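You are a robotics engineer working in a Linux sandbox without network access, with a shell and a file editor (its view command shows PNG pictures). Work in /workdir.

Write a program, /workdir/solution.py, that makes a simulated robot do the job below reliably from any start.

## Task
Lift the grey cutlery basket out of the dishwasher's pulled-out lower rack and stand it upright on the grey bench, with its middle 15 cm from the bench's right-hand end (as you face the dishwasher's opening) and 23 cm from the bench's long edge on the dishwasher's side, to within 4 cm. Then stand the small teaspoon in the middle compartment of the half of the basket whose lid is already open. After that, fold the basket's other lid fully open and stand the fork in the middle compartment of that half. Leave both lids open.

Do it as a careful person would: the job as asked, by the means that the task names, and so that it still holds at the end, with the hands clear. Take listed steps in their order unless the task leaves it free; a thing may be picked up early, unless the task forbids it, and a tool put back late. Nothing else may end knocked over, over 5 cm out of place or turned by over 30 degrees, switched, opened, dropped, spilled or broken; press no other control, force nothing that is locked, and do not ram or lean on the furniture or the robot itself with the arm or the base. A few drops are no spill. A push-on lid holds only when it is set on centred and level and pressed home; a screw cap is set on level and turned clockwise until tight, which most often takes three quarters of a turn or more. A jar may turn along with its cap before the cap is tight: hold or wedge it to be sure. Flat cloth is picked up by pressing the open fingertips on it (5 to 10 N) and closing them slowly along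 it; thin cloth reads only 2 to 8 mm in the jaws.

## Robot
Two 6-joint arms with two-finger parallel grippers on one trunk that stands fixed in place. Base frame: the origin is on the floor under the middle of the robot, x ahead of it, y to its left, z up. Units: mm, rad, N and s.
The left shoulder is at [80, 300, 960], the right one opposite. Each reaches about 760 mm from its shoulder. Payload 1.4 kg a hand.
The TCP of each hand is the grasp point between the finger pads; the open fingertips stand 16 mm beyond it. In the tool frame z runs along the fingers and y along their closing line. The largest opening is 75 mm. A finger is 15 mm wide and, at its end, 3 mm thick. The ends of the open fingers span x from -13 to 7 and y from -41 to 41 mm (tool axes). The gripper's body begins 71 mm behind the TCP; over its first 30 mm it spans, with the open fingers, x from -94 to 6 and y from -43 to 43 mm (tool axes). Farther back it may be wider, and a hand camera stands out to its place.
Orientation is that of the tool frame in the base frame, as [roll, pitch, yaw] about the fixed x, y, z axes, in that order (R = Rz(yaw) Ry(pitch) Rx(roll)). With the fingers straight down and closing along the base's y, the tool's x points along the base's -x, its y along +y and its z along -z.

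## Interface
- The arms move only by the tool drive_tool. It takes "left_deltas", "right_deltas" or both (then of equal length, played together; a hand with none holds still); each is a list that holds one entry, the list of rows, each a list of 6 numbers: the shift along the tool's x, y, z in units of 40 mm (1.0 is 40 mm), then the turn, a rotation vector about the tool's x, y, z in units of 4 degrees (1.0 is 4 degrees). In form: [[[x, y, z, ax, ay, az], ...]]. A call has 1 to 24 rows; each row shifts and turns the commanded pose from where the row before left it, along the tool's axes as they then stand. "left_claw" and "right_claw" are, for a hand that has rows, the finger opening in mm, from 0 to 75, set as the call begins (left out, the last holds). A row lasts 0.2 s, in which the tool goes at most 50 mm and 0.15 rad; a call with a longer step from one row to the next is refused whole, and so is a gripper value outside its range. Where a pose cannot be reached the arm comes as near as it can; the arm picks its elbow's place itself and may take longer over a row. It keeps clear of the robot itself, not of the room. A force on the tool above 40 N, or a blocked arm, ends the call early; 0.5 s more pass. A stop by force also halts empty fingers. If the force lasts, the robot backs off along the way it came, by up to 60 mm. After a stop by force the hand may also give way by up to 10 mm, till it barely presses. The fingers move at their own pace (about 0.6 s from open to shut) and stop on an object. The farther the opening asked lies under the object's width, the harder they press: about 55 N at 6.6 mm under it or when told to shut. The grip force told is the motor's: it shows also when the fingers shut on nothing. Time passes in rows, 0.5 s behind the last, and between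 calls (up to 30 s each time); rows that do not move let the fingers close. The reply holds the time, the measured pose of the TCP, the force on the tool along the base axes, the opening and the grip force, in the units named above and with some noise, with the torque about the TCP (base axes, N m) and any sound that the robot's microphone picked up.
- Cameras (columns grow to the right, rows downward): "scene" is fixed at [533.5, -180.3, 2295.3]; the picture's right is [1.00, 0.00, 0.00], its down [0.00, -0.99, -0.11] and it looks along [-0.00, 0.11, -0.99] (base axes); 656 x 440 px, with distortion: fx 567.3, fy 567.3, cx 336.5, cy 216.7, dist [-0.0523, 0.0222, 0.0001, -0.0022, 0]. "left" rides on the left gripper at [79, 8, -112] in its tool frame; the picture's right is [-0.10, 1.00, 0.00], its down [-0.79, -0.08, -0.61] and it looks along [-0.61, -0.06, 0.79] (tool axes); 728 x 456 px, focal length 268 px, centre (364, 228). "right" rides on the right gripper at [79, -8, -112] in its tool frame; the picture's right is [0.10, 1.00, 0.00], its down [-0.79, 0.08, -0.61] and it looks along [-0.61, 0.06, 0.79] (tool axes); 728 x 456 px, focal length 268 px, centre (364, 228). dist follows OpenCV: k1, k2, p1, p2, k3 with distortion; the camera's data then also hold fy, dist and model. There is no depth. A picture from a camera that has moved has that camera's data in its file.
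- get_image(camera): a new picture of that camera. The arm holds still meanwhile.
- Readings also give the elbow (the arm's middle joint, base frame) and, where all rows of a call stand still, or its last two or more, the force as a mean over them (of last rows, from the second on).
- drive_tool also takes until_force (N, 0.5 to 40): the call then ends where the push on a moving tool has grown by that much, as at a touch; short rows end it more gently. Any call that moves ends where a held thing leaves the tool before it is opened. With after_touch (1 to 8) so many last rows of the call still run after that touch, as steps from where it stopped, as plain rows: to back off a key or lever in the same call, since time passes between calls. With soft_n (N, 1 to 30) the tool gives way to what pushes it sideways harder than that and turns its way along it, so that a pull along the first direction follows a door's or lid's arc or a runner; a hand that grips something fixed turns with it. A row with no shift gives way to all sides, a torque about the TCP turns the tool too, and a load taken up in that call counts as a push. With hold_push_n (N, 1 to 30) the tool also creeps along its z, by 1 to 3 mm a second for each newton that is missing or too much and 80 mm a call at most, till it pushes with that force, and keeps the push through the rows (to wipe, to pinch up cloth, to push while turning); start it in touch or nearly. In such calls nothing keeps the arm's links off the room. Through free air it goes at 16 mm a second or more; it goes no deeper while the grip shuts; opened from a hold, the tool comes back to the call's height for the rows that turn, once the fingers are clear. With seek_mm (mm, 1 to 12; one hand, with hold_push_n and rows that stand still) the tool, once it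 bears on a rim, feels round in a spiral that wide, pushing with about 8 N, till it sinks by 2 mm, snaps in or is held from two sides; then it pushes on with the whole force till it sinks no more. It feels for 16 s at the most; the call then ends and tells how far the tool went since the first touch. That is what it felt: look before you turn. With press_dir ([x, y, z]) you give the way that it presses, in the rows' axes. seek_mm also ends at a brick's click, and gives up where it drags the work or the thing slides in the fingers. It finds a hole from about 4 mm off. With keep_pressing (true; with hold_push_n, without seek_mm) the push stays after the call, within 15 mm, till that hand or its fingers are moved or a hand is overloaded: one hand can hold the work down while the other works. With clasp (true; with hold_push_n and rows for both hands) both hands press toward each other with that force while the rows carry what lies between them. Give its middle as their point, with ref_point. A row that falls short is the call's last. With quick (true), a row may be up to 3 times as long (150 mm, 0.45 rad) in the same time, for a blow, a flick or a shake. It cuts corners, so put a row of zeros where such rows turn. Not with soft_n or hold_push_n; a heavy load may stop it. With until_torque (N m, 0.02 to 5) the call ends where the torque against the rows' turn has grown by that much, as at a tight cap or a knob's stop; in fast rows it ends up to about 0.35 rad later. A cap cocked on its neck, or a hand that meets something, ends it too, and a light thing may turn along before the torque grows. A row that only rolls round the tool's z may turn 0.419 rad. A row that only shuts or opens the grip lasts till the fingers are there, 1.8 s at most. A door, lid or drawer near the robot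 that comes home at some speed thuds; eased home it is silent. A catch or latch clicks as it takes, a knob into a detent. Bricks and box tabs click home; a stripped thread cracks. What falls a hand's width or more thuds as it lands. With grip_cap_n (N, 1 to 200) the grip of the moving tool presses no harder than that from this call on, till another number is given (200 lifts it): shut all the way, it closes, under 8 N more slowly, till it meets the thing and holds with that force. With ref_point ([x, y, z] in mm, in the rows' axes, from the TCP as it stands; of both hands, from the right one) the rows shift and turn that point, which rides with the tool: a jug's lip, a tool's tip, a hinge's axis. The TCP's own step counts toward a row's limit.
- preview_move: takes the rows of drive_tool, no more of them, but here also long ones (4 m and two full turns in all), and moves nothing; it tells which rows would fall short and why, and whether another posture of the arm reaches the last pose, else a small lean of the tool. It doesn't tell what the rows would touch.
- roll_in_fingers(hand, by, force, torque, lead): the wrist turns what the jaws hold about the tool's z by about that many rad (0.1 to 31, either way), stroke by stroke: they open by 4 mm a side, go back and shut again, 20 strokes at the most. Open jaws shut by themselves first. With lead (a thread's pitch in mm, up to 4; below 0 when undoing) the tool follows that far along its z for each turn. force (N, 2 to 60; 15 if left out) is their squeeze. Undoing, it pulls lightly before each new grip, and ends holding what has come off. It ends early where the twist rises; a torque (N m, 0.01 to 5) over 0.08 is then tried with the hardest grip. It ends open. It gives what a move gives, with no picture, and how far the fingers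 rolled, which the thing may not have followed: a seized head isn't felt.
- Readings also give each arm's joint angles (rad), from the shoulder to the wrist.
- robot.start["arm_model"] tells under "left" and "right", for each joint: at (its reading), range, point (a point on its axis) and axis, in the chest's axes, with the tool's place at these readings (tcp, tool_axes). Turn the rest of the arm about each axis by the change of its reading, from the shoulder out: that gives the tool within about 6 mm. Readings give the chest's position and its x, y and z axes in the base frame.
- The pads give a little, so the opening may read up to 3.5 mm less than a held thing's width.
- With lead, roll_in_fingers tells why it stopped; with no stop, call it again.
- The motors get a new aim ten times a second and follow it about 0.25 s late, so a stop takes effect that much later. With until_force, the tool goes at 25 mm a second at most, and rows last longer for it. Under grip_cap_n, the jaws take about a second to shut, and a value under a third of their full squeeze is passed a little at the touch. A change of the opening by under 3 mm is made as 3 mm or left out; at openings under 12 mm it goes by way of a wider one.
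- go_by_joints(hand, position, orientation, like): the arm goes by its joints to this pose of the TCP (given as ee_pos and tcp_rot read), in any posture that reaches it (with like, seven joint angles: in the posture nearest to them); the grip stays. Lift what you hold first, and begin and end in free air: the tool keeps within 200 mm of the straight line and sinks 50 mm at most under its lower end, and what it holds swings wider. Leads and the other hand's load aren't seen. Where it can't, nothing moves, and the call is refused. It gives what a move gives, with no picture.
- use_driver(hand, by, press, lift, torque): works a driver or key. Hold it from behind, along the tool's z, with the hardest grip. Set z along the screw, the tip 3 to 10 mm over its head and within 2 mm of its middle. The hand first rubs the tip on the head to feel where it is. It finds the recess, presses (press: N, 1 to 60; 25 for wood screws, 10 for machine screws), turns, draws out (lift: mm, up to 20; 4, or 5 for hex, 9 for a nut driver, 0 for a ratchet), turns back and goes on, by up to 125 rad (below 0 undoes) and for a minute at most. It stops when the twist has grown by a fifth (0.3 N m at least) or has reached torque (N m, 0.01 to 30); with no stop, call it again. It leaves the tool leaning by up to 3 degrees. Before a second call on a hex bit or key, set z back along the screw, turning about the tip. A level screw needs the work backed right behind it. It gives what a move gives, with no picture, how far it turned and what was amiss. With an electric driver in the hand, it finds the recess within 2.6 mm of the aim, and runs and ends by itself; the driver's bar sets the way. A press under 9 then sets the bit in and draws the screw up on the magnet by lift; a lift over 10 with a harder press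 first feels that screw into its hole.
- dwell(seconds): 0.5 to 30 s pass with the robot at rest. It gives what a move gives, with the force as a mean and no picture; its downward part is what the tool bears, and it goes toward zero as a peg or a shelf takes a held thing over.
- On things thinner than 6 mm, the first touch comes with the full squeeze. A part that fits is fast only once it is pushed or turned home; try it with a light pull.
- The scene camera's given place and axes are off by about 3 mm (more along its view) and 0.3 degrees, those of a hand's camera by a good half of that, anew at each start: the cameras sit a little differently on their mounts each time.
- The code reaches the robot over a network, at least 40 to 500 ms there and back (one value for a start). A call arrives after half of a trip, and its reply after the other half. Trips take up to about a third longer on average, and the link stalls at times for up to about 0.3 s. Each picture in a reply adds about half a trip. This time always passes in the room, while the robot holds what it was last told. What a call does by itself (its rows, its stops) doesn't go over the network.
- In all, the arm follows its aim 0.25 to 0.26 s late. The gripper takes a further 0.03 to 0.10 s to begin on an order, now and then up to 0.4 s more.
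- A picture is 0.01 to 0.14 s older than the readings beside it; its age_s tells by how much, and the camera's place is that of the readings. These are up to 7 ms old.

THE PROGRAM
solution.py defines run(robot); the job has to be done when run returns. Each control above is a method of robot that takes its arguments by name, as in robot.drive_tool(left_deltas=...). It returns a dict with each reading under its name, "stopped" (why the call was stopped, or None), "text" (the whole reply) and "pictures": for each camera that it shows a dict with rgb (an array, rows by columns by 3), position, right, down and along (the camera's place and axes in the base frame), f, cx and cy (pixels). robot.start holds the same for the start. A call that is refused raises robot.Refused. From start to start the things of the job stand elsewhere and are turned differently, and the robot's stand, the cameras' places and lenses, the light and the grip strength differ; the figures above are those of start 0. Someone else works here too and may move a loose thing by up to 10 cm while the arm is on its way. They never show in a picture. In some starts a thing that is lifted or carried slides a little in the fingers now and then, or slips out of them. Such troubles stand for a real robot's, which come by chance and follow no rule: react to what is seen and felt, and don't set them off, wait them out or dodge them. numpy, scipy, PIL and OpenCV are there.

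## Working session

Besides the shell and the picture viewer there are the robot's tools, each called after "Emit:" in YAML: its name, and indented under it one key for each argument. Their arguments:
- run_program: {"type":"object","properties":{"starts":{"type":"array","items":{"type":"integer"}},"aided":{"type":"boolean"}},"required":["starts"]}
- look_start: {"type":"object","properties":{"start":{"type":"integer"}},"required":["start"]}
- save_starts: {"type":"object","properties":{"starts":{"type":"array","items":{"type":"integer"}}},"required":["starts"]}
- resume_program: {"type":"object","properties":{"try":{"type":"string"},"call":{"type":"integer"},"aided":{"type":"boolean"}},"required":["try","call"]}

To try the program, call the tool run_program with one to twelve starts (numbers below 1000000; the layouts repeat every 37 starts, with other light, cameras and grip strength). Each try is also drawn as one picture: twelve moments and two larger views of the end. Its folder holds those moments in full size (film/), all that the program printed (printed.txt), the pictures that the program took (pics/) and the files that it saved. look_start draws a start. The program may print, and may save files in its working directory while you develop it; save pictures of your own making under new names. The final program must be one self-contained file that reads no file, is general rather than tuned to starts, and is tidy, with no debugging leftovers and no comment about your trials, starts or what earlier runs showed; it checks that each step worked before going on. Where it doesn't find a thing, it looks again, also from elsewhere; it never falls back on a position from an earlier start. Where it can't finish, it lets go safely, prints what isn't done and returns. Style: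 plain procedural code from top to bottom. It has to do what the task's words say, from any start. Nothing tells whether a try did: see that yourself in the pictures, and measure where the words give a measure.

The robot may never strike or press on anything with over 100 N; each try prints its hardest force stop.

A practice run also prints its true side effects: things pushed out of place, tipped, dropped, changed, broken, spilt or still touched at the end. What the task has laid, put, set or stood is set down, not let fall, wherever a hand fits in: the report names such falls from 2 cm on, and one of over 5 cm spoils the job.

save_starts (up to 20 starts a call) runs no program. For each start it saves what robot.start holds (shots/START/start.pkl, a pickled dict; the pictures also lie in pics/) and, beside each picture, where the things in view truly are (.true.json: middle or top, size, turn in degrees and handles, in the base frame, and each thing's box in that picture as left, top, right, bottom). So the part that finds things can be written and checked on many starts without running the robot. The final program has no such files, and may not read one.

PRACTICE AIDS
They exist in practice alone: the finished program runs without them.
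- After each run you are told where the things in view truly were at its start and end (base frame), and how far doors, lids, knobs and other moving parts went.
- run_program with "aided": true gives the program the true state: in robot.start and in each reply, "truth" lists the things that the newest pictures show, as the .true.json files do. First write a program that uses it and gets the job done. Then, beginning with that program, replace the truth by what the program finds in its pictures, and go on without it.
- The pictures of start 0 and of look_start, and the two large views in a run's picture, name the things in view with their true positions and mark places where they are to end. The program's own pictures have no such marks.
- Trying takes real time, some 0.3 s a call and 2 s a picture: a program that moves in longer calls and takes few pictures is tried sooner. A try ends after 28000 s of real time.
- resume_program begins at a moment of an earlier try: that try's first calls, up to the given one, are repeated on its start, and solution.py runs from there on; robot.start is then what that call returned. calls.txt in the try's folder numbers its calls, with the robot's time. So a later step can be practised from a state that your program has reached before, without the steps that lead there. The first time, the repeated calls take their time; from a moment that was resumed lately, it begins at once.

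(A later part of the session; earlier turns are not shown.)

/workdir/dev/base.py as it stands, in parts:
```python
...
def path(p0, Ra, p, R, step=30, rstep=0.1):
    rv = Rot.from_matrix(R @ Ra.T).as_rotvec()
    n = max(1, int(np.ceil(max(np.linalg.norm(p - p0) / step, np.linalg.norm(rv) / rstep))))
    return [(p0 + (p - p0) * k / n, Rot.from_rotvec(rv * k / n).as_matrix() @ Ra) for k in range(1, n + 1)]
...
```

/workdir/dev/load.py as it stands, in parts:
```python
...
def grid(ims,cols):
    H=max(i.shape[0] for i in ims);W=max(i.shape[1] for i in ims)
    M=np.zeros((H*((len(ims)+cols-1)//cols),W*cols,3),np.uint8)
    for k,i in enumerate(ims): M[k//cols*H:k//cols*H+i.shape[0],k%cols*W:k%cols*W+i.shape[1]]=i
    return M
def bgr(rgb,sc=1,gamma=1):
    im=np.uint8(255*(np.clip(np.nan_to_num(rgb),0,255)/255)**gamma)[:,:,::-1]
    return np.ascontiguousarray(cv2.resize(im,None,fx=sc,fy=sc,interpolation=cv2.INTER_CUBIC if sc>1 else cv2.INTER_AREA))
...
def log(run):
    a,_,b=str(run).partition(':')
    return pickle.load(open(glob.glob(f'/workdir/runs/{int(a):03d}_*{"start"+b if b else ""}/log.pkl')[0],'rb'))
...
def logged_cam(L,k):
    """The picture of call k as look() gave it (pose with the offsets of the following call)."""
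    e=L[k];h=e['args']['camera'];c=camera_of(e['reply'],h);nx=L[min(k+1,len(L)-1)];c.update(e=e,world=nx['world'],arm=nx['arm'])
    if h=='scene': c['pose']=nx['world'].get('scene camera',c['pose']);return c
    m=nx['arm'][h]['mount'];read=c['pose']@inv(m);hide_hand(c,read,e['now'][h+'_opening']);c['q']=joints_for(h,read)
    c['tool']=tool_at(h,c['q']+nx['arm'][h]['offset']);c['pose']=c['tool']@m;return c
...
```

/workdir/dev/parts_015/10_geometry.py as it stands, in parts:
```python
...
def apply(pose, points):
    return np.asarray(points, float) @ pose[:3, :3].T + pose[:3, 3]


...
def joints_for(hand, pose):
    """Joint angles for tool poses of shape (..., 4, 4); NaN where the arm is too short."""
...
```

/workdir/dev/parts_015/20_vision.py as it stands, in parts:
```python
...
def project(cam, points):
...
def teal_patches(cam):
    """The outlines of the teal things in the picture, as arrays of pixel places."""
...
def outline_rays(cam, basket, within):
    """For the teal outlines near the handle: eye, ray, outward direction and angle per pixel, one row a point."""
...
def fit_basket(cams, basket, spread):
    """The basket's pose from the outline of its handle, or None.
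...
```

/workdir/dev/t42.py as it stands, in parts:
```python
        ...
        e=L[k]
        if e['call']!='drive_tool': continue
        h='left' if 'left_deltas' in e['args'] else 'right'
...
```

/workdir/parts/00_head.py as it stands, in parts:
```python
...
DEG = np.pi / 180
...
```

View /workdir/runs/016_start21/film.png

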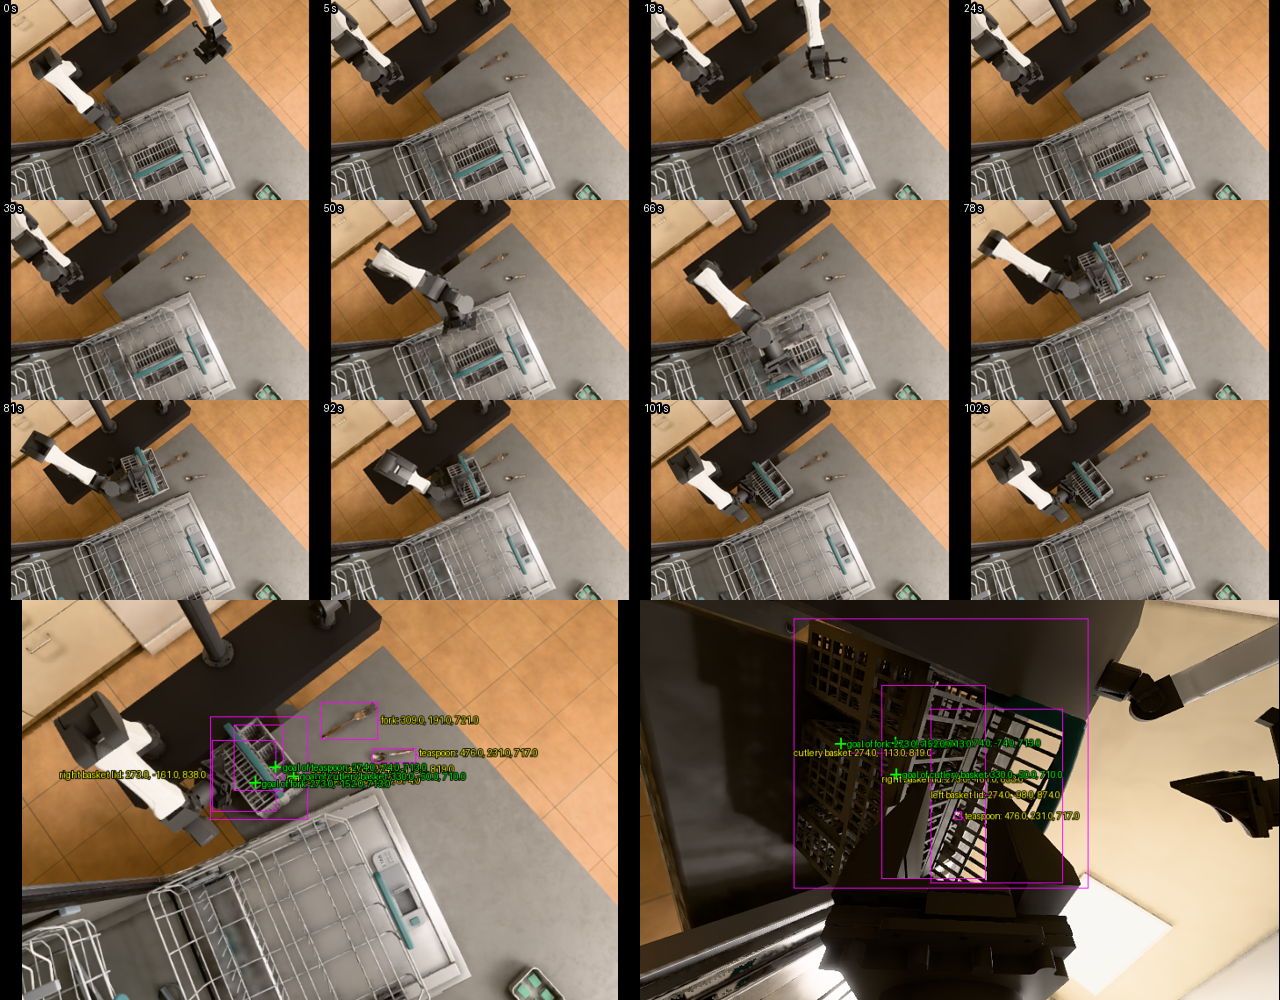

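```bash
cd /workdir; export OMP_NUM_THREADS=1 OPENBLAS_NUM_THREADS=1; python3 - <<'P'
import sys;sys.path.insert(0,'dev')
from load import *
st,L=log('16:21')
for k in (45,46,47,48,49,50,51): print(L[k]['n'],L[k]['reply']['stopped'],L[k]['reply']['text'],'\n')
import collections,re
C=collections.Counter()
for d in sorted(glob.glob('runs/*/log.pkl')):
    try: st,L=pickle.load(open(d,'rb'))
    except Exception as e: continue
    for e in L:
        if isinstance(e,dict) and e.get('call')=='drive_tool':
            t=e['reply']['text'];t=[l for l in t.split('\n') if not re.match(r'^(t|left_|right_|chest)[a-z_ ]*:',l)]
            C[re.sub(r'[-\d.]+','#',' / '.join(t))[:400]]+=1
for k,v in C.most_common(): print(v,k)
P
```

```text
46 None t: 93.1
left_ee_pos: [196.0, 301.9, 1075.2]
left_tcp_rot: [3.136, 0.614, 3.136]
left_force: [1.2, -0.2, 0.6]
left_wrist_torque: [-0.01, -0.04, -0.07]
left_opening: 75.0
left_gripper_force: 0.2
left_joint angles: [-0.016, -0.792, 0.0, 1.958, 1.361, 1.566, -0.016]
left_elbow: [-107.8, 297.0, 1146.0]
right_ee_pos: [309.9, -18.0, 942.1]
right_tcp_rot: [1.595, 0.103, 2.92]
right_force: [-1.7, -0.9, 0.6]
right_wrist_torque: [0.14, -0.4, 0.07]
right_opening: 13.2
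right_gripper_force: 52.0
right_joint angles: [0.407, 0.459, 0.0, 2.653, -1.499, 0.632, 1.435]
right_elbow: [186.0, -245.9, 1197.2]
right joints allow a turn about the tool's z of: [0.349, -2.618]
chest position: [-0.1, 0.1, 959.9]
chest axes: [[1.0, 0.0, 0.0], [0.0, 1.0, 0.0], [0.0, 0.0, 1.0]] 

47 None t: 93.9
left_ee_pos: [196.0, 301.9, 1075.2]
left_tcp_rot: [3.136, 0.614, 3.136]
left_force: [0.0, 1.6, -0.5]
left_wrist_torque: [0.02, -0.03, -0.01]
left_opening: 75.0
left_gripper_force: 0.0
left_joint angles: [-0.016, -0.792, 0.0, 1.958, 1.361, 1.566, -0.016]
left_elbow: [-107.8, 297.0, 1146.0]
right_ee_pos: [309.2, -17.8, 941.2]
right_tcp_rot: [1.59, 0.105, 2.921]
right_force: [-2.4, -0.7, 5.5]
right_wrist_torque: [0.02, -0.25, -0.06]
right_opening: 13.2
right_gripper_force: 51.7
right_joint angles: [0.408, 0.473, 0.0, 2.651, -1.522, 0.632, 1.44]
right_elbow: [188.9, -243.9, 1195.0]
right joints allow a turn about the tool's z of: [0.349, -2.618]
chest position: [-0.1, 0.1, 959.9]
chest axes: [[1.0, 0.0, 0.0], [0.0, 1.0, 0.0], [0.0, 0.0, 1.0]] 

48 None t: 95.7
left_ee_pos: [196.0, 301.9, 1075.2]
left_tcp_rot: [3.136, 0.614, 3.136]
left_force: [0.0, 0.9, -0.2]
left_wrist_torque: [-0.01, -0.01, -0.06]
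left_opening: 75.0
left_gripper_force: 0.1
left_joint angles: [-0.016, -0.792, 0.0, 1.958, 1.361, 1.566, -0.016]
left_elbow: [-107.8, 297.0, 1146.0]
right_ee_pos: [305.0, -36.4, 936.4]
right_tcp_rot: [1.578, 0.11, 2.92]
right_force: [1.1, 1.9, 5.3]
right_wrist_torque: [0.78, -0.07, 0.03]
right_opening: 13.3
right_gripper_force: 52.0
right_joint angles: [0.351, 0.501, 0.0, 2.697, -1.613, 0.574, 1.449]
right_elbow: [198.0, -249.0, 1191.9]
right joints allow a turn about the tool's z of: [0.0, -2.269]
chest position: [-0.1, 0.1, 959.9]
chest axes: [[1.0, 0.0, 0.0], [0.0, 1.0, 0.0], [0.0, 0.0, 1.0]] 

49 None t: 97.1
left_ee_pos: [196.0, 301.9, 1075.2]
left_tcp_rot: [3.136, 0.614, 3.136]
left_force: [0.3, 0.3, -0.7]
left_mean force: [0.39, 1.06, 0.22]
left_wrist_torque: [-0.02, -0.03, -0.05]
left_opening: 75.0
left_gripper_force: 0.1
left_joint angles: [-0.016, -0.792, 0.0, 1.958, 1.361, 1.566, -0.016]
left_elbow: [-107.8, 297.0, 1146.0]
right_ee_pos: [305.1, -36.0, 937.1]
right_tcp_rot: [1.59, 0.107, 2.922]
right_force: [-0.1, 0.2, -2.1]
right_mean force: [-0.12, 0.33, -3.14]
right_wrist_torque: [0.07, -0.01, -0.01]
right_opening: 36.3
right_gripper_force: 0.1
right_joint angles: [0.353, 0.478, 0.0, 2.695, -1.566, 0.574, 1.433]
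right_elbow: [193.0, -251.1, 1194.2]
right hand out of reach, approached as far as the arm can: row 1 (row 1: joint 4 at its end (1 is at the shoulder); short by 0.0 mm and 0.105 rad)
right joints allow a turn about the tool's z of: [0.0, -2.094]
chest position: [-0.1, 0.1, 959.9]
chest axes: [[1.0, 0.0, 0.0], [0.0, 1.0, 0.0], [0.0, 0.0, 1.0]] 

50 None t: 97.9
left_ee_pos: [196.0, 301.9, 1075.2]
left_tcp_rot: [3.136, 0.612, 3.136]
left_force: [-0.8, 1.4, -0.7]
left_wrist_torque: [-0.03, -0.03, -0.03]
left_opening: 75.0
left_gripper_force: 0.0
left_joint angles: [-0.016, -0.792, 0.0, 1.958, 1.361, 1.566, -0.016]
left_elbow: [-108.0, 297.0, 1145.1]
right_ee_pos: [305.2, -36.0, 937.1]
right_tcp_rot: [1.59, 0.107, 2.922]
right_force: [-0.1, 0.3, -2.7]
right_wrist_torque: [0.04, -0.04, -0.01]
right_opening: 36.3
right_gripper_force: 0.1
right_joint angles: [0.353, 0.478, 0.0, 2.695, -1.566, 0.574, 1.433]
right_elbow: [193.0, -251.1, 1194.2]
right hand out of reach, approached as far as the arm can: row 1 (row 1: joint 4 at its end (1 is at the shoulder); short by 24.0 mm and 0.0 rad)
right joints allow a turn about the tool's z of: [0.0, -2.094]
chest position: [-0.1, 0.1, 959.9]
chest axes: [[1.0, 0.0, 0.0], [0.0, 1.0, 0.0], [0.0, 0.0, 1.0]] 

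51 None t: 98.7
left_ee_pos: [196.0, 301.9, 1075.2]
left_tcp_rot: [3.136, 0.612, 3.136]
left_force: [0.7, 0.3, 0.6]
left_wrist_torque: [-0.04, -0.03, -0.05]
left_opening: 75.0
left_gripper_force: 0.0
left_joint angles: [-0.016, -0.792, 0.0, 1.958, 1.361, 1.566, -0.016]
left_elbow: [-108.0, 297.0, 1145.1]
right_ee_pos: [305.2, -36.0, 937.1]
right_tcp_rot: [1.59, 0.107, 2.922]
right_force: [-0.4, 0.8, -2.5]
right_wrist_torque: [0.06, -0.06, -0.05]
right_opening: 36.3
right_gripper_force: 0.0
right_joint angles: [0.353, 0.478, 0.0, 2.695, -1.566, 0.574, 1.433]
right_elbow: [193.0, -251.1, 1194.2]
right hand out of reach, approached as far as the arm can: row 1 (row 1: joint 4 at its end (1 is at the shoulder); short by 23.0 mm and 0.07 rad)
right joints allow a turn about the tool's z of: [0.0, -2.094]
chest position: [-0.1, 0.1, 959.9]
chest axes: [[1.0, 0.0, 0.0], [0.0, 1.0, 0.0], [0.0, 0.0, 1.0]] 

52 None t: 101.1
left_ee_pos: [196.0, 301.9, 1075.2]
left_tcp_rot: [3.136, 0.612, 3.136]
left_force: [0.3, 1.5, 0.3]
left_wrist_torque: [-0.01, -0.02, -0.05]
left_opening: 75.0
left_gripper_force: 0.1
left_joint angles: [-0.014, -0.792, 0.0, 1.958, 1.361, 1.566, -0.016]
left_elbow: [-107.8, 298.1, 1144.9]
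right_ee_pos: [216.3, -192.1, 878.9]
right_tcp_rot: [2.213, 0.166, -2.864]
right_force: [0.6, 1.7, -0.6]
right_wrist_torque: [0.06, -0.02, -0.07]
right_opening: 36.3
right_gripper_force: 0.1
right_joint angles: [-0.059, 0.115, 0.0, 2.419, 0.888, 0.661, -0.557]
right_elbow: [110.0, -302.9, 1222.0]
right joints allow a turn about the tool's z of: [1.92, -1.571]
chest position: [-0.1, 0.1, 959.9]
chest axes: [[1.0, 0.0, 0.0], [0.0, 1.0, 0.0], [0.0, 0.0, 1.0]] 

1017 left joints allow a turn about the tool's z of: [#, #]
416 right joints allow a turn about the tool's z of: [#, #]
5 left joints allow a turn about the tool's z of: [#, #] / stopped in row # (left hand): the held thing left the tool; the commanded pose is now the measured one
3 right hand out of reach, approached as far as the arm can: row # (row #: joint # at its end (# is at the shoulder); short by # mm and # rad) / right joints allow a turn about the tool's z of: [#, #]
1 right joints allow a turn about the tool's z of: [#, #] / stops so far: # / stopped in row # (right hand): the arm was blocked; the commanded pose is now the measured one
1 right joints allow a turn about the tool's z of: [#, #] / stopped in row # (right hand): the held thing left the tool; the commanded pose is now the measured one
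1 right hand out of reach, approached as far as the arm can: row # (row #: the arm can't take that pose from this posture; short by # mm and # rad) / right joints allow a turn about the tool's z of: [#, #]
```

```bash
cd /workdir; export OMP_NUM_THREADS=1 OPENBLAS_NUM_THREADS=1; python3 - <<'P'
import sys;sys.path.insert(0,'dev')
from load import *
for run,a,b in (('16:21',18,51),('16:5',48,66),('16:0',30,48)):
  st,L=log(run);print(run,L[a]['arm']['right']['offset']/DEG)
  for k in range(a,b):
    e=L[k]
    if e['call']!='drive_tool' or 'right_deltas' not in e['args']: continue
    A=e['arm']['right'];c=joints_for('right',A['sent']);r=np.delete(e['reply']['right_joint angles'],2)
    print(e['n'],e['where'][-3],'aim',A['aim']/DEG,'cmd',c/DEG,'read-cmd',(r-c)/DEG)
print(st['arm_model']['right'])
P
```

```text
16:21 [-0.4  3.  -3.4  4.9  0.3 -0.5]
19 take_basket aim [  8.3  26.6 110.7 -51.6 108.1  90.6] cmd [  8.1  27.6 110.4 -52.  107.8  90.9] read-cmd [ 0.2 -0.7  1.  -0.7  0.4 -0.3]
20 glide aim [  8.3  26.6 110.7 -51.6 108.1  90.6] cmd [  8.1  26.7 109.7 -50.9 107.7  90.9] read-cmd [ 0.2  0.   0.7 -0.1  0.1 -0.3]
21 glide aim [  8.3  26.6 110.7 -51.6 108.1  90.6] cmd [  8.1  26.6 110.5 -51.9 108.4  90.9] read-cmd [ 0.1  0.3 -0.1  0.5 -0.3 -0.2]
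22 take_basket aim [  7.3  31.  103.5 -48.8 107.1  90.6] cmd [  7.1  31.6 102.7 -48.6 107.   90.9] read-cmd [ 0.2 -0.6  0.6 -0.7  0.4 -0.2]
23 glide aim [  7.3  31.  103.5 -48.8 107.1  90.6] cmd [  7.1  31.6 103.4 -48.  106.8  90.9] read-cmd [ 0.1 -0.6 -0.1 -0.4 -0.1 -0.2]
24 take_hold aim [  7.3  31.  103.5 -48.8 107.1  90.6] cmd [  7.1  31.6 103.4 -48.  106.8  90.9] read-cmd [ 0.1 -0.6 -0.1 -0.8  0.2 -1.3]
25 take_basket aim [  7.3  24.   67.3  -5.6 107.1  90.6] cmd [  7.1  24.6  66.7  -4.8 106.8  90.9] read-cmd [ 0.4 -0.   2.2  2.5  0.4 -0.6]
26 set_basket_down aim [21.2 -9.3 99.7  6.8 30.8 81.1] cmd [21.3 -8.7 99.   7.2 30.4 80.8] read-cmd [-31.8 -25.6  11.6  11.6  27.4   5.8]
27 set_basket_down aim [21.2 -9.3 99.7  6.8 30.8 81.1] cmd [21.3 -8.7 99.   7.2 30.4 80.8] read-cmd [-0.1 -0.2  1.9  1.9  1.5 -0.4]
28 set_basket_down aim [ 21.2 -10.  124.8 -17.6  30.8  81.1] cmd [ 21.3  -9.4 124.7 -17.3  30.4  80.8] read-cmd [-0.1  0.1  0.1  2.9  1.1 -0.5]
30 set_basket_down aim [ 23.  -13.5 133.1 -24.2  36.5  83.4] cmd [ 23.1 -13.6 133.  -23.9  36.6  83.7] read-cmd [-0.3  1.6 -0.1  2.6 -0.1 -1. ]
31 set_basket_down aim [ 23.   -8.  142.4 -39.   36.5  83.4] cmd [ 23.1  -7.4 142.3 -38.7  36.6  83.7] read-cmd [ 0.   0.   0.3  2.7  0.5 -0.7]
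33 set_basket_down aim [ 23.5   1.9 149.1 -55.7  36.7  83.4] cmd [ 23.5   2.5 149.  -55.4  36.8  83.7] read-cmd [-0.1 -0.1  0.3  2.7  0.5 -0.7]
34 set_basket_down aim [ 23.5  13.1 152.2 -69.9  36.7  83.4] cmd [ 23.5  13.7 152.1 -69.6  36.8  83.7] read-cmd [-0.1  0.   0.4  2.3  0.5 -0.7]
35 sink_to_touch aim [ 23.5  14.1 152.3 -71.2  36.7  83.4] cmd [ 23.5  14.7 152.2 -70.8  36.8  83.7] read-cmd [-0.  -0.   0.3  2.7  0.5 -0.7]
36 sink_to_touch aim [ 23.5  15.2 152.4 -72.4  36.7  83.4] cmd [ 23.5  15.8 152.4 -72.   36.8  83.7] read-cmd [-0.1 -0.1  0.3  2.1  0.5 -0.7]
37 sink_to_touch aim [ 23.5  16.3 152.6 -73.6  36.7  83.4] cmd [ 23.5  16.9 152.5 -73.3  36.8  83.7] read-cmd [-0.  -0.3  0.3  2.   0.5 -0.7]
38 sink_to_touch aim [ 23.5  17.5 152.7 -74.8  36.7  83.4] cmd [ 23.5  18.1 152.6 -74.5  36.8  83.7] read-cmd [-0.1 -0.5  0.2  1.4  0.4 -0.7]
39 sink_to_touch aim [ 23.5  18.6 152.7 -76.   36.7  83.4] cmd [ 23.5  19.2 152.7 -75.7  36.8  83.7] read-cmd [-0.  -0.5  0.2  0.7  0.4 -0.7]
40 sink_to_touch aim [ 23.5  19.7 152.8 -77.2  36.7  83.4] cmd [ 23.5  20.3 152.7 -76.9  36.8  83.7] read-cmd [-0.1 -0.6  0.2  0.3  0.3 -0.7]
41 sink_to_touch aim [ 23.5  20.9 152.8 -78.4  36.7  83.4] cmd [ 23.5  21.5 152.7 -78.1  36.8  83.7] read-cmd [-0.1 -0.8  0.2 -0.2  0.2 -0.7]
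42 sink_to_touch aim [ 23.5  22.1 152.8 -79.6  36.7  83.4] cmd [ 23.5  22.7 152.8 -79.3  36.8  83.7] read-cmd [-0.  -0.9  0.2 -0.7  0.2 -0.7]
43 sink_to_touch aim [ 23.5  23.3 152.8 -80.8  36.7  83.4] cmd [ 23.5  23.8 152.8 -80.5  36.8  83.7] read-cmd [-0.  -0.9  0.2 -1.4 -0.  -0.9]
44 sink_to_touch aim [ 23.5  24.4 152.8 -82.   36.7  83.4] cmd [ 23.5  25.  152.7 -81.6  36.8  83.7] read-cmd [-0.  -1.1  0.2 -2.  -0.1 -0.9]
45 sink_to_touch aim [ 23.5  25.6 152.8 -83.1  36.7  83.4] cmd [ 23.5  26.2 152.7 -82.8  36.8  83.7] read-cmd [-0.  -1.1  0.  -2.3 -0.2 -1. ]
46 sink_to_touch aim [ 23.5  26.8 152.7 -84.2  36.7  83.4] cmd [ 23.5  27.4 152.  -83.9  36.8  83.7] read-cmd [-0.2 -1.1 -0.  -2.  -0.6 -1.5]
47 sink_to_touch aim [ 23.5  28.  152.6 -85.4  36.7  83.4] cmd [ 23.5  28.6 151.9 -85.   36.8  83.7] read-cmd [-0.1 -1.5 -0.1 -2.2 -0.6 -1.2]
48 set_basket_down aim [ 19.7  29.1 155.6 -88.4  33.   82.3] cmd [ 19.5  29.7 155.5 -87.9  32.6  82. ] read-cmd [ 0.6 -1.  -1.  -4.5  0.2  1. ]
49 let_go aim [ 19.7  29.1 155.6 -88.4  33.   82.3] cmd [ 19.5  29.7 155.5 -87.9  32.6  82. ] read-cmd [ 0.7 -2.3 -1.1 -1.8  0.2  0.1]
50 set_basket_down aim [ 11.2  25.  160.6 -86.2  24.7  78.6] cmd [ 11.   25.  160.6 -85.4  24.3  78.3] read-cmd [ 9.2  2.4 -6.2 -4.3  8.6  3.8]
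51 park aim [  0. -45. 112.  78.  90.   0.] cmd [ -0.2 -45.1 111.3  78.8  90.1  -0.3] read-cmd [  20.4   72.4   43.1 -168.5  -57.2   82.4]
16:5 [ 0.2 -0.4  0.5 -0.6  1.4  4.4]
49 set_basket_down aim [  9.   -0.8 150.6 -46.7  26.8  74.7] cmd [  8.7   0.1 150.7 -46.9  27.2  74.9] read-cmd [ 0.2  0.2  0.2  2.   0.5 -0.7]
50 set_basket_down aim [  9.   11.4 154.1 -62.5  26.8  74.7] cmd [  8.7  12.2 154.2 -62.6  27.2  74.9] read-cmd [ 0.2  0.2 -0.1  2.1  0.6 -0.7]
51 sink_to_touch aim [  9.   12.6 154.3 -63.9  26.8  74.7] cmd [  8.7  13.5 154.4 -64.   27.2  74.9] read-cmd [ 0.3  0.5 -0.2  2.   0.8 -0.6]
52 sink_to_touch aim [  9.   13.9 154.5 -65.3  26.8  74.7] cmd [  8.7  14.7 154.6 -65.4  27.2  74.9] read-cmd [ 0.2  0.4 -0.   2.   0.8 -0.6]
53 sink_to_touch aim [  9.   15.1 154.6 -66.7  26.8  74.7] cmd [  8.7  16.  154.7 -66.8  27.2  74.9] read-cmd [ 0.1  0.4 -0.2  2.   0.6 -0.7]
54 sink_to_touch aim [  9.   16.4 154.7 -68.1  26.8  74.7] cmd [  8.7  17.2 154.8 -68.2  27.2  74.9] read-cmd [ 0.2  0.2 -0.2  1.3  0.6 -0.6]
55 sink_to_touch aim [  9.   17.7 154.8 -69.5  26.8  74.7] cmd [  8.7  18.5 154.9 -69.6  27.2  74.9] read-cmd [ 0.2  0.1 -0.3  0.8  0.6 -0.6]
56 sink_to_touch aim [  9.   19.  154.9 -70.9  26.8  74.7] cmd [  8.7  19.8 155.  -71.   27.2  74.9] read-cmd [ 0.1 -0.2 -0.2  0.2  0.5 -0.7]
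57 sink_to_touch aim [  9.   20.3 155.  -72.3  26.8  74.7] cmd [  8.7  21.2 155.1 -72.4  27.2  74.9] read-cmd [ 0.2 -0.4 -0.1 -0.4  0.2 -0.7]
58 sink_to_touch aim [  9.   21.7 155.  -73.6  26.8  74.7] cmd [  8.7  22.5 155.1 -73.8  27.2  74.9] read-cmd [ 0.2 -0.5 -0.2 -0.9  0.1 -0.7]
59 sink_to_touch aim [  9.   23.  155.  -75.   26.8  74.7] cmd [  8.7  23.8 155.1 -75.1  27.2  74.9] read-cmd [ 0.1 -0.9 -0.2 -1.4 -0.2 -0.7]
60 sink_to_touch aim [  9.   24.4 155.  -76.3  26.8  74.7] cmd [  8.7  25.2 155.1 -76.5  27.2  74.9] read-cmd [ 0.1 -0.9 -0.2 -2.2 -0.3 -0.1]
61 sink_to_touch aim [  9.   25.7 155.  -77.7  26.8  74.7] cmd [  8.7  26.6 155.1 -77.8  27.2  74.9] read-cmd [-0.  -1.2 -0.3 -2.7 -0.5  0.6]
62 set_basket_down aim [  4.3  26.7 156.8 -78.2  22.3  72.1] cmd [  4.   27.6 156.9 -78.3  22.1  71.9] read-cmd [ 0.4 -0.9 -1.1 -3.1 -0.5  1.9]
63 let_go aim [  4.3  26.7 156.8 -78.2  22.3  72.1] cmd [  4.   27.6 156.9 -78.3  22.1  71.9] read-cmd [ 0.5 -1.  -1.1 -3.9 -0.7  2.7]
64 set_basket_down aim [ -5.6  19.9 159.1 -64.   12.9  61.9] cmd [ -5.9  20.1 159.2 -63.7  12.7  61.6] read-cmd [  0.4   6.4   0.4 -15.6  -0.8   5.8]
65 park aim [  0. -45. 112.  78.  90.   0.] cmd [ -0.  -44.8 111.5  78.3  90.3  -0.3] read-cmd [ -4.1   5.8  26.5 -64.1 -35.8  19.2]
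66 park aim [  0. -45. 112.  78.  90.   0.] cmd [ -0.  -44.8 111.5  78.3  90.3  -0.3] read-cmd [-7.2 -5.5  5.8 -3.2 -6.  -5.3]
16:0 [-0.5  0.8 -1.   1.4  0.6  3.9]
32 set_basket_down aim [ 23.3   5.6 144.3 -51.3  37.1  78.3] cmd [ 23.3   6.3 144.5 -51.7  37.3  78.6] read-cmd [ 0.1  0.1  0.3  2.1  0.3 -0.8]
33 set_basket_down aim [ 23.3  16.1 147.3 -64.8  37.1  78.3] cmd [ 23.3  16.7 147.5 -65.2  37.3  78.6] read-cmd [ 0.1  0.   0.1  2.2  0.3 -0.8]
34 sink_to_touch aim [ 23.3  17.1 147.5 -66.   37.1  78.3] cmd [ 23.3  17.8 147.6 -66.4  37.3  78.6] read-cmd [ 0.   0.2  0.1  2.3  0.3 -0.8]
35 sink_to_touch aim [ 23.3  18.1 147.6 -67.2  37.1  78.3] cmd [ 23.3  18.8 147.8 -67.6  37.3  78.6] read-cmd [ 0.1  0.2  0.1  2.2  0.5 -0.8]
36 sink_to_touch aim [ 23.3  19.2 147.7 -68.4  37.1  78.3] cmd [ 23.3  19.9 147.9 -68.7  37.3  78.6] read-cmd [ 0.1  0.1  0.1  2.3  0.3 -0.8]
37 sink_to_touch aim [ 23.3  20.2 147.8 -69.5  37.1  78.3] cmd [ 23.3  20.9 148.  -69.9  37.3  78.6] read-cmd [ 0.1  0.3 -0.   2.   0.3 -0.8]
38 sink_to_touch aim [ 23.3  21.3 147.9 -70.7  37.1  78.3] cmd [ 23.3  22.  148.1 -71.1  37.3  78.6] read-cmd [ 0.1  0.   0.   1.7  0.3 -0.8]
39 sink_to_touch aim [ 23.3  22.4 148.  -71.8  37.1  78.3] cmd [ 23.3  23.1 148.1 -72.2  37.3  78.6] read-cmd [ 0.1 -0.1 -0.   1.1  0.3 -0.8]
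40 sink_to_touch aim [ 23.3  23.5 148.  -73.   37.1  78.3] cmd [ 23.3  24.2 148.2 -73.3  37.3  78.6] read-cmd [-0.1 -0.3 -0.1  0.6  0.2 -0.8]
41 sink_to_touch aim [ 23.3  24.6 148.1 -74.1  37.1  78.3] cmd [ 23.3  25.3 148.2 -74.5  37.3  78.6] read-cmd [ 0.  -0.3 -0.1 -0.2  0.2 -0.8]
42 sink_to_touch aim [ 23.3  25.7 148.1 -75.2  37.1  78.3] cmd [ 23.3  26.4 148.2 -75.6  37.3  78.6] read-cmd [ 0.  -0.5 -0.1 -0.6  0.  -0.7]
43 sink_to_touch aim [ 23.3  26.9 148.  -76.3  37.1  78.3] cmd [ 23.3  27.5 148.2 -76.7  37.3  78.6] read-cmd [ 0.  -0.7 -0.1 -1.2 -0.1 -0. ]
44 sink_to_touch aim [ 23.3  28.  148.  -77.4  37.1  78.3] cmd [ 23.3  28.7 148.2 -77.8  37.3  78.6] read-cmd [ 0.1 -1.  -0.1 -1.7 -0.1  0.5]
45 set_basket_down aim [ 19.6  28.7 151.1 -80.3  33.6  77.2] cmd [ 19.4  29.4 151.2 -80.7  33.2  77. ] read-cmd [ 0.7 -0.9 -0.8 -2.7  0.6  2.3]
46 let_go aim [ 19.6  28.7 151.1 -80.3  33.6  77.2] cmd [ 19.4  29.4 151.2 -80.7  33.2  77. ] read-cmd [ 0.7 -0.9 -0.3 -0.6  0.6  0.7]
47 set_basket_down aim [ 11.5  24.3 156.3 -78.1  25.6  73.8] cmd [ 11.3  24.3 156.4 -78.1  25.2  73.6] read-cmd [ 0.6  1.1 -0.2 -1.2  0.8  0.9]
48 park aim [  0. -45. 112.  78.  90.   0.] cmd [ -0.2 -45.  111.6  78.1  90.1  -0.2] read-cmd [  13.6   33.     9.7 -118.1  -32.5   35.5]
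{'at': [0.00471, 0.13788, 0.0, 2.06595, 0.93323, 1.57586, -0.00803], 'range': [[-2.58309, 3.01942], [-1.53589, 2.05949], [0.0, 0.0], [0.03491, 3.05433], [-1.53589, 1.53589], [0.03491, 3.10669], [-2.05949, 2.05949]], 'point': [[60.0, -300.0, -40.9], [80.0, -299.9, 0.0], [80.0, -299.9, 0.0], [116.3, -299.7, 261.5], [349.3, -298.6, 165.0], [389.2, -298.4, 91.1], [349.8, -298.8, 55.7]], 'axis': [[0.0, 0.0, 1.0], [-0.0047, 1.0, 0.0], [0.0, 0.0, 0.0], [-0.0047, 1.0, 0.0], [-0.0047, 1.0, 0.0], [-1.0, -0.0047, -0.0047], [0.0047, -0.0051, -1.0]], 'slides': [False, False, False, False, False, False, False], 'tcp': [306.4, -300.0, -75.5], 'tool_axes': [[-0.9999, -0.0127, -0.0046], [-0.0127, 0.9999, -0.0051], [0.0047, -0.0051, -1.0]]}
```

```bash
cd /workdir; export OMP_NUM_THREADS=1 OPENBLAS_NUM_THREADS=1; python3 dev/v1.py 16:5 '6:15' 0.8
```

```text
6 12 right ['take_basket', 'measure_basket', 'look_from', 'look'] B [ 696.3 -279.4  837.3] 164.9 [ 0. 86.] [-0.5 -0.8  1.  -1.3  0.9  3.6]
7 14 scene ['take_basket', 'measure_basket', 'find_basket', 'look_from_above', 'scene_picture'] B [ 696.3 -279.4  837.3] 164.9 [ 0. 86.] 
8 16 right ['take_basket', 'measure_basket', 'look_from', 'look'] B [ 696.3 -279.4  837.3] 164.9 [ 0. 86.] [-0.1 -0.5  0.6 -0.9  1.1  4.1]
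9 18 scene ['take_basket', 'measure_basket', 'find_basket', 'look_from_above', 'scene_picture'] B [ 696.3 -279.4  837.3] 164.9 [ 0. 86.] 
10 20 right ['take_basket', 'measure_basket', 'look_from', 'look'] B [ 696.3 -279.4  837.3] 164.9 [ 0. 86.] [-0.1 -0.5  0.6 -0.8  1.1  4.1]
11 22 scene ['take_basket', 'measure_basket', 'find_basket', 'look_from_above', 'scene_picture'] B [ 696.2 -279.4  837.3] 164.9 [ 0. 86.] 
12 23 scene ['find_basket', 'look_from_above', 'scene_picture'] B [ 696.2 -279.4  837.3] 164.9 [ 0. 86.] 
13 25 right ['take_basket', 'measure_basket', 'look_from', 'look'] B [ 696.2 -279.4  837.3] 164.9 [ 0. 86.] [-0.  -0.5  0.6 -0.8  1.2  4.1]
14 27 scene ['take_basket', 'measure_basket', 'find_basket', 'look_from_above', 'scene_picture'] B [ 696.3 -279.4  837.3] 164.9 [ 0. 86.] 
```

View /workdir/view/a.png

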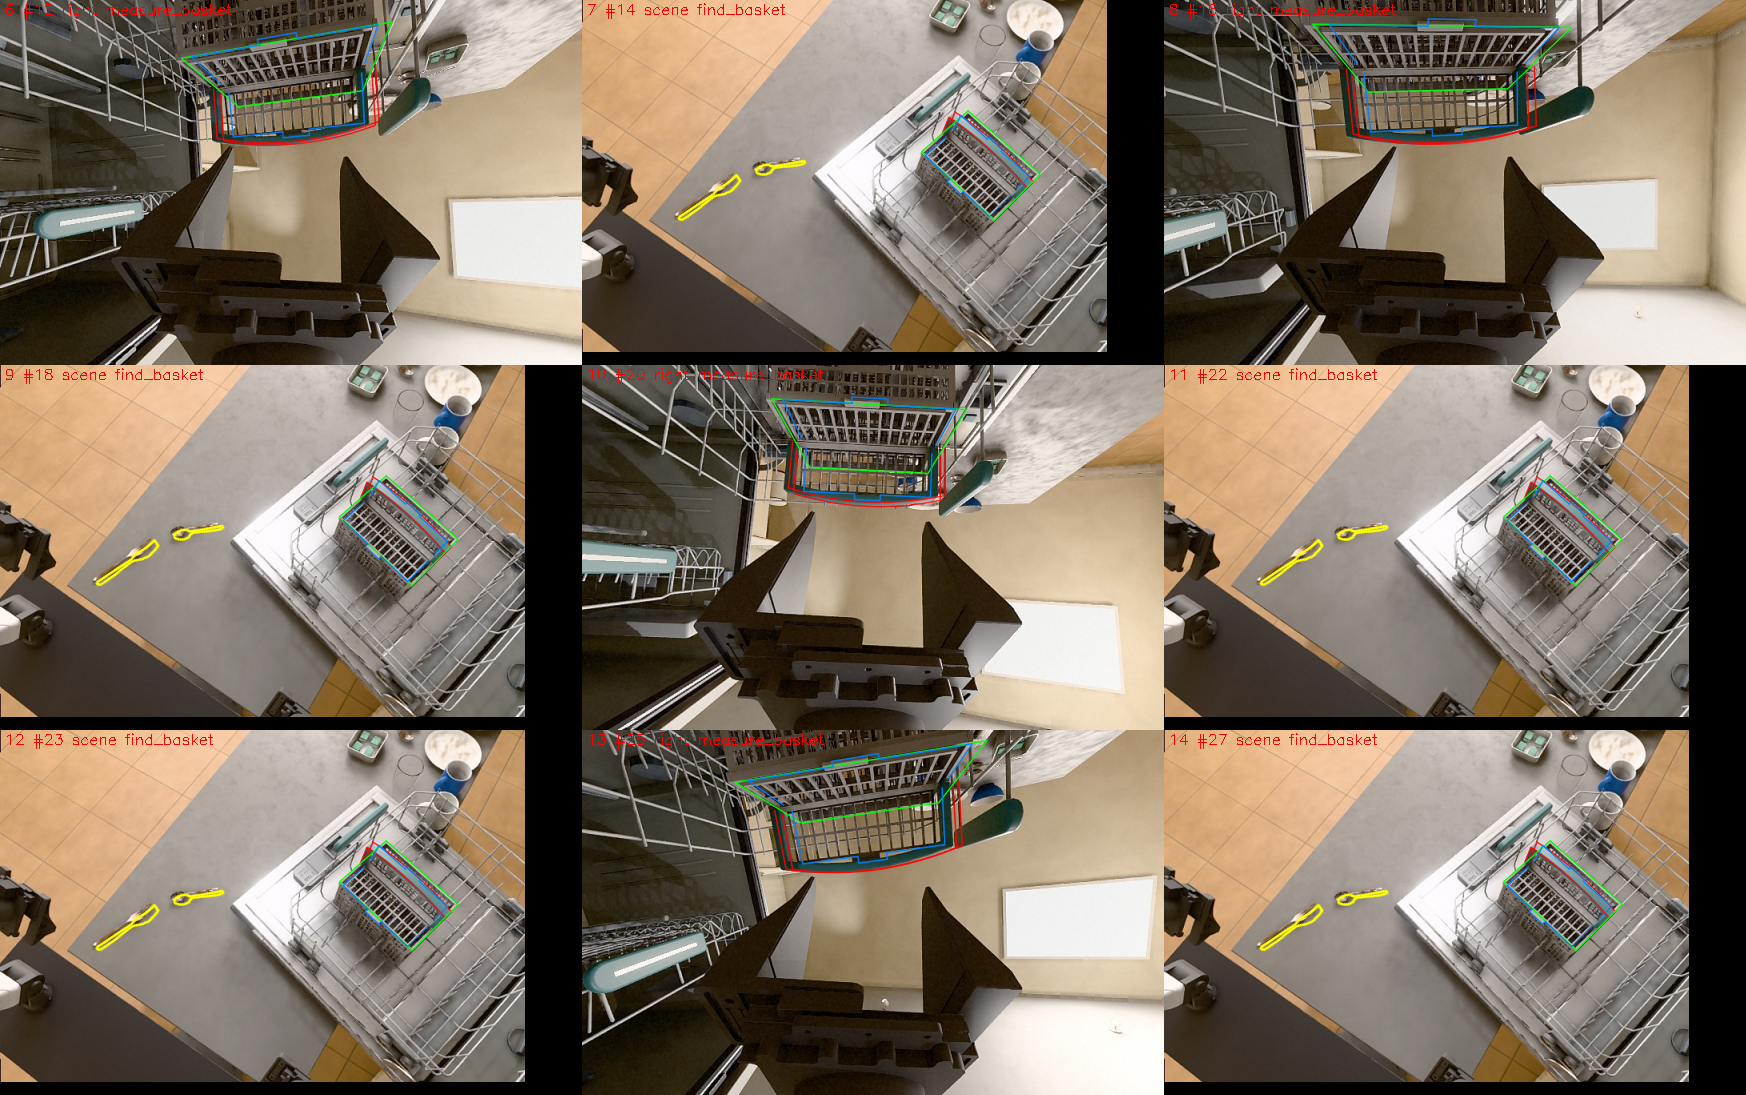

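```bash
cd /workdir; export OMP_NUM_THREADS=1 OPENBLAS_NUM_THREADS=1; cat > dev/t43.py <<'P'
from load import *
st,L=log(sys.argv[1]);ims=[]
for k in map(int,sys.argv[2:]):
    c=logged_cam(L,k-1);B=L[k-1]['world']['basket'];sc=2.5
    im=bgr(c['rgb'],sc,.5)
    for o in teal_patches(c):
        for p in o[::2]: cv2.circle(im,tuple(np.int32((p+.5)*sc).tolist()),1,(0,0,255),-1)
    F=fit_basket([c],B,[14,14,10,.004,.004,.02]);print(k,None if F is None else F[:3,3],len(outline_rays(c,B,45)))
    uv=project(c,apply(B,[[0,0,180]]))[0]*sc;x0=int(np.clip(uv[0]-450,0,im.shape[1]-900));y0=int(np.clip(uv[1]-250,0,im.shape[0]-450))
    ims.append(im[y0:y0+450,x0:x0+900]);print([c['rgb'][int(v),int(u)] for u,v in project(c,apply(B,[[10,0,213],[10,40,211],[10,-60,209]]))])
cv2.imwrite('view/a.png',grid(ims,2))
P
python3 dev/t43.py 16:5 12 16 20 25 29 33
```

```text
12 None 555
[array([13., 38., 35.], dtype=float32), array([20., 42., 39.], dtype=float32), array([11., 35., 30.], dtype=float32)]
16 None 600
[array([13., 37., 34.], dtype=float32), array([11., 37., 34.], dtype=float32), array([11., 32., 27.], dtype=float32)]
20 None 624
[array([17., 44., 40.], dtype=float32), array([18., 46., 44.], dtype=float32), array([15., 38., 32.], dtype=float32)]
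25 None 610
[array([12., 38., 36.], dtype=float32), array([14., 43., 41.], dtype=float32), array([ 9., 30., 26.], dtype=float32)]
29 None 428
[array([12., 37., 34.], dtype=float32), array([12., 40., 37.], dtype=float32), array([10., 31., 27.], dtype=float32)]
33 [ 696.5 -282.8  836.7] 304
[array([18., 41., 39.], dtype=float32), array([18., 40., 38.], dtype=float32), array([11., 35., 31.], dtype=float32)]
```

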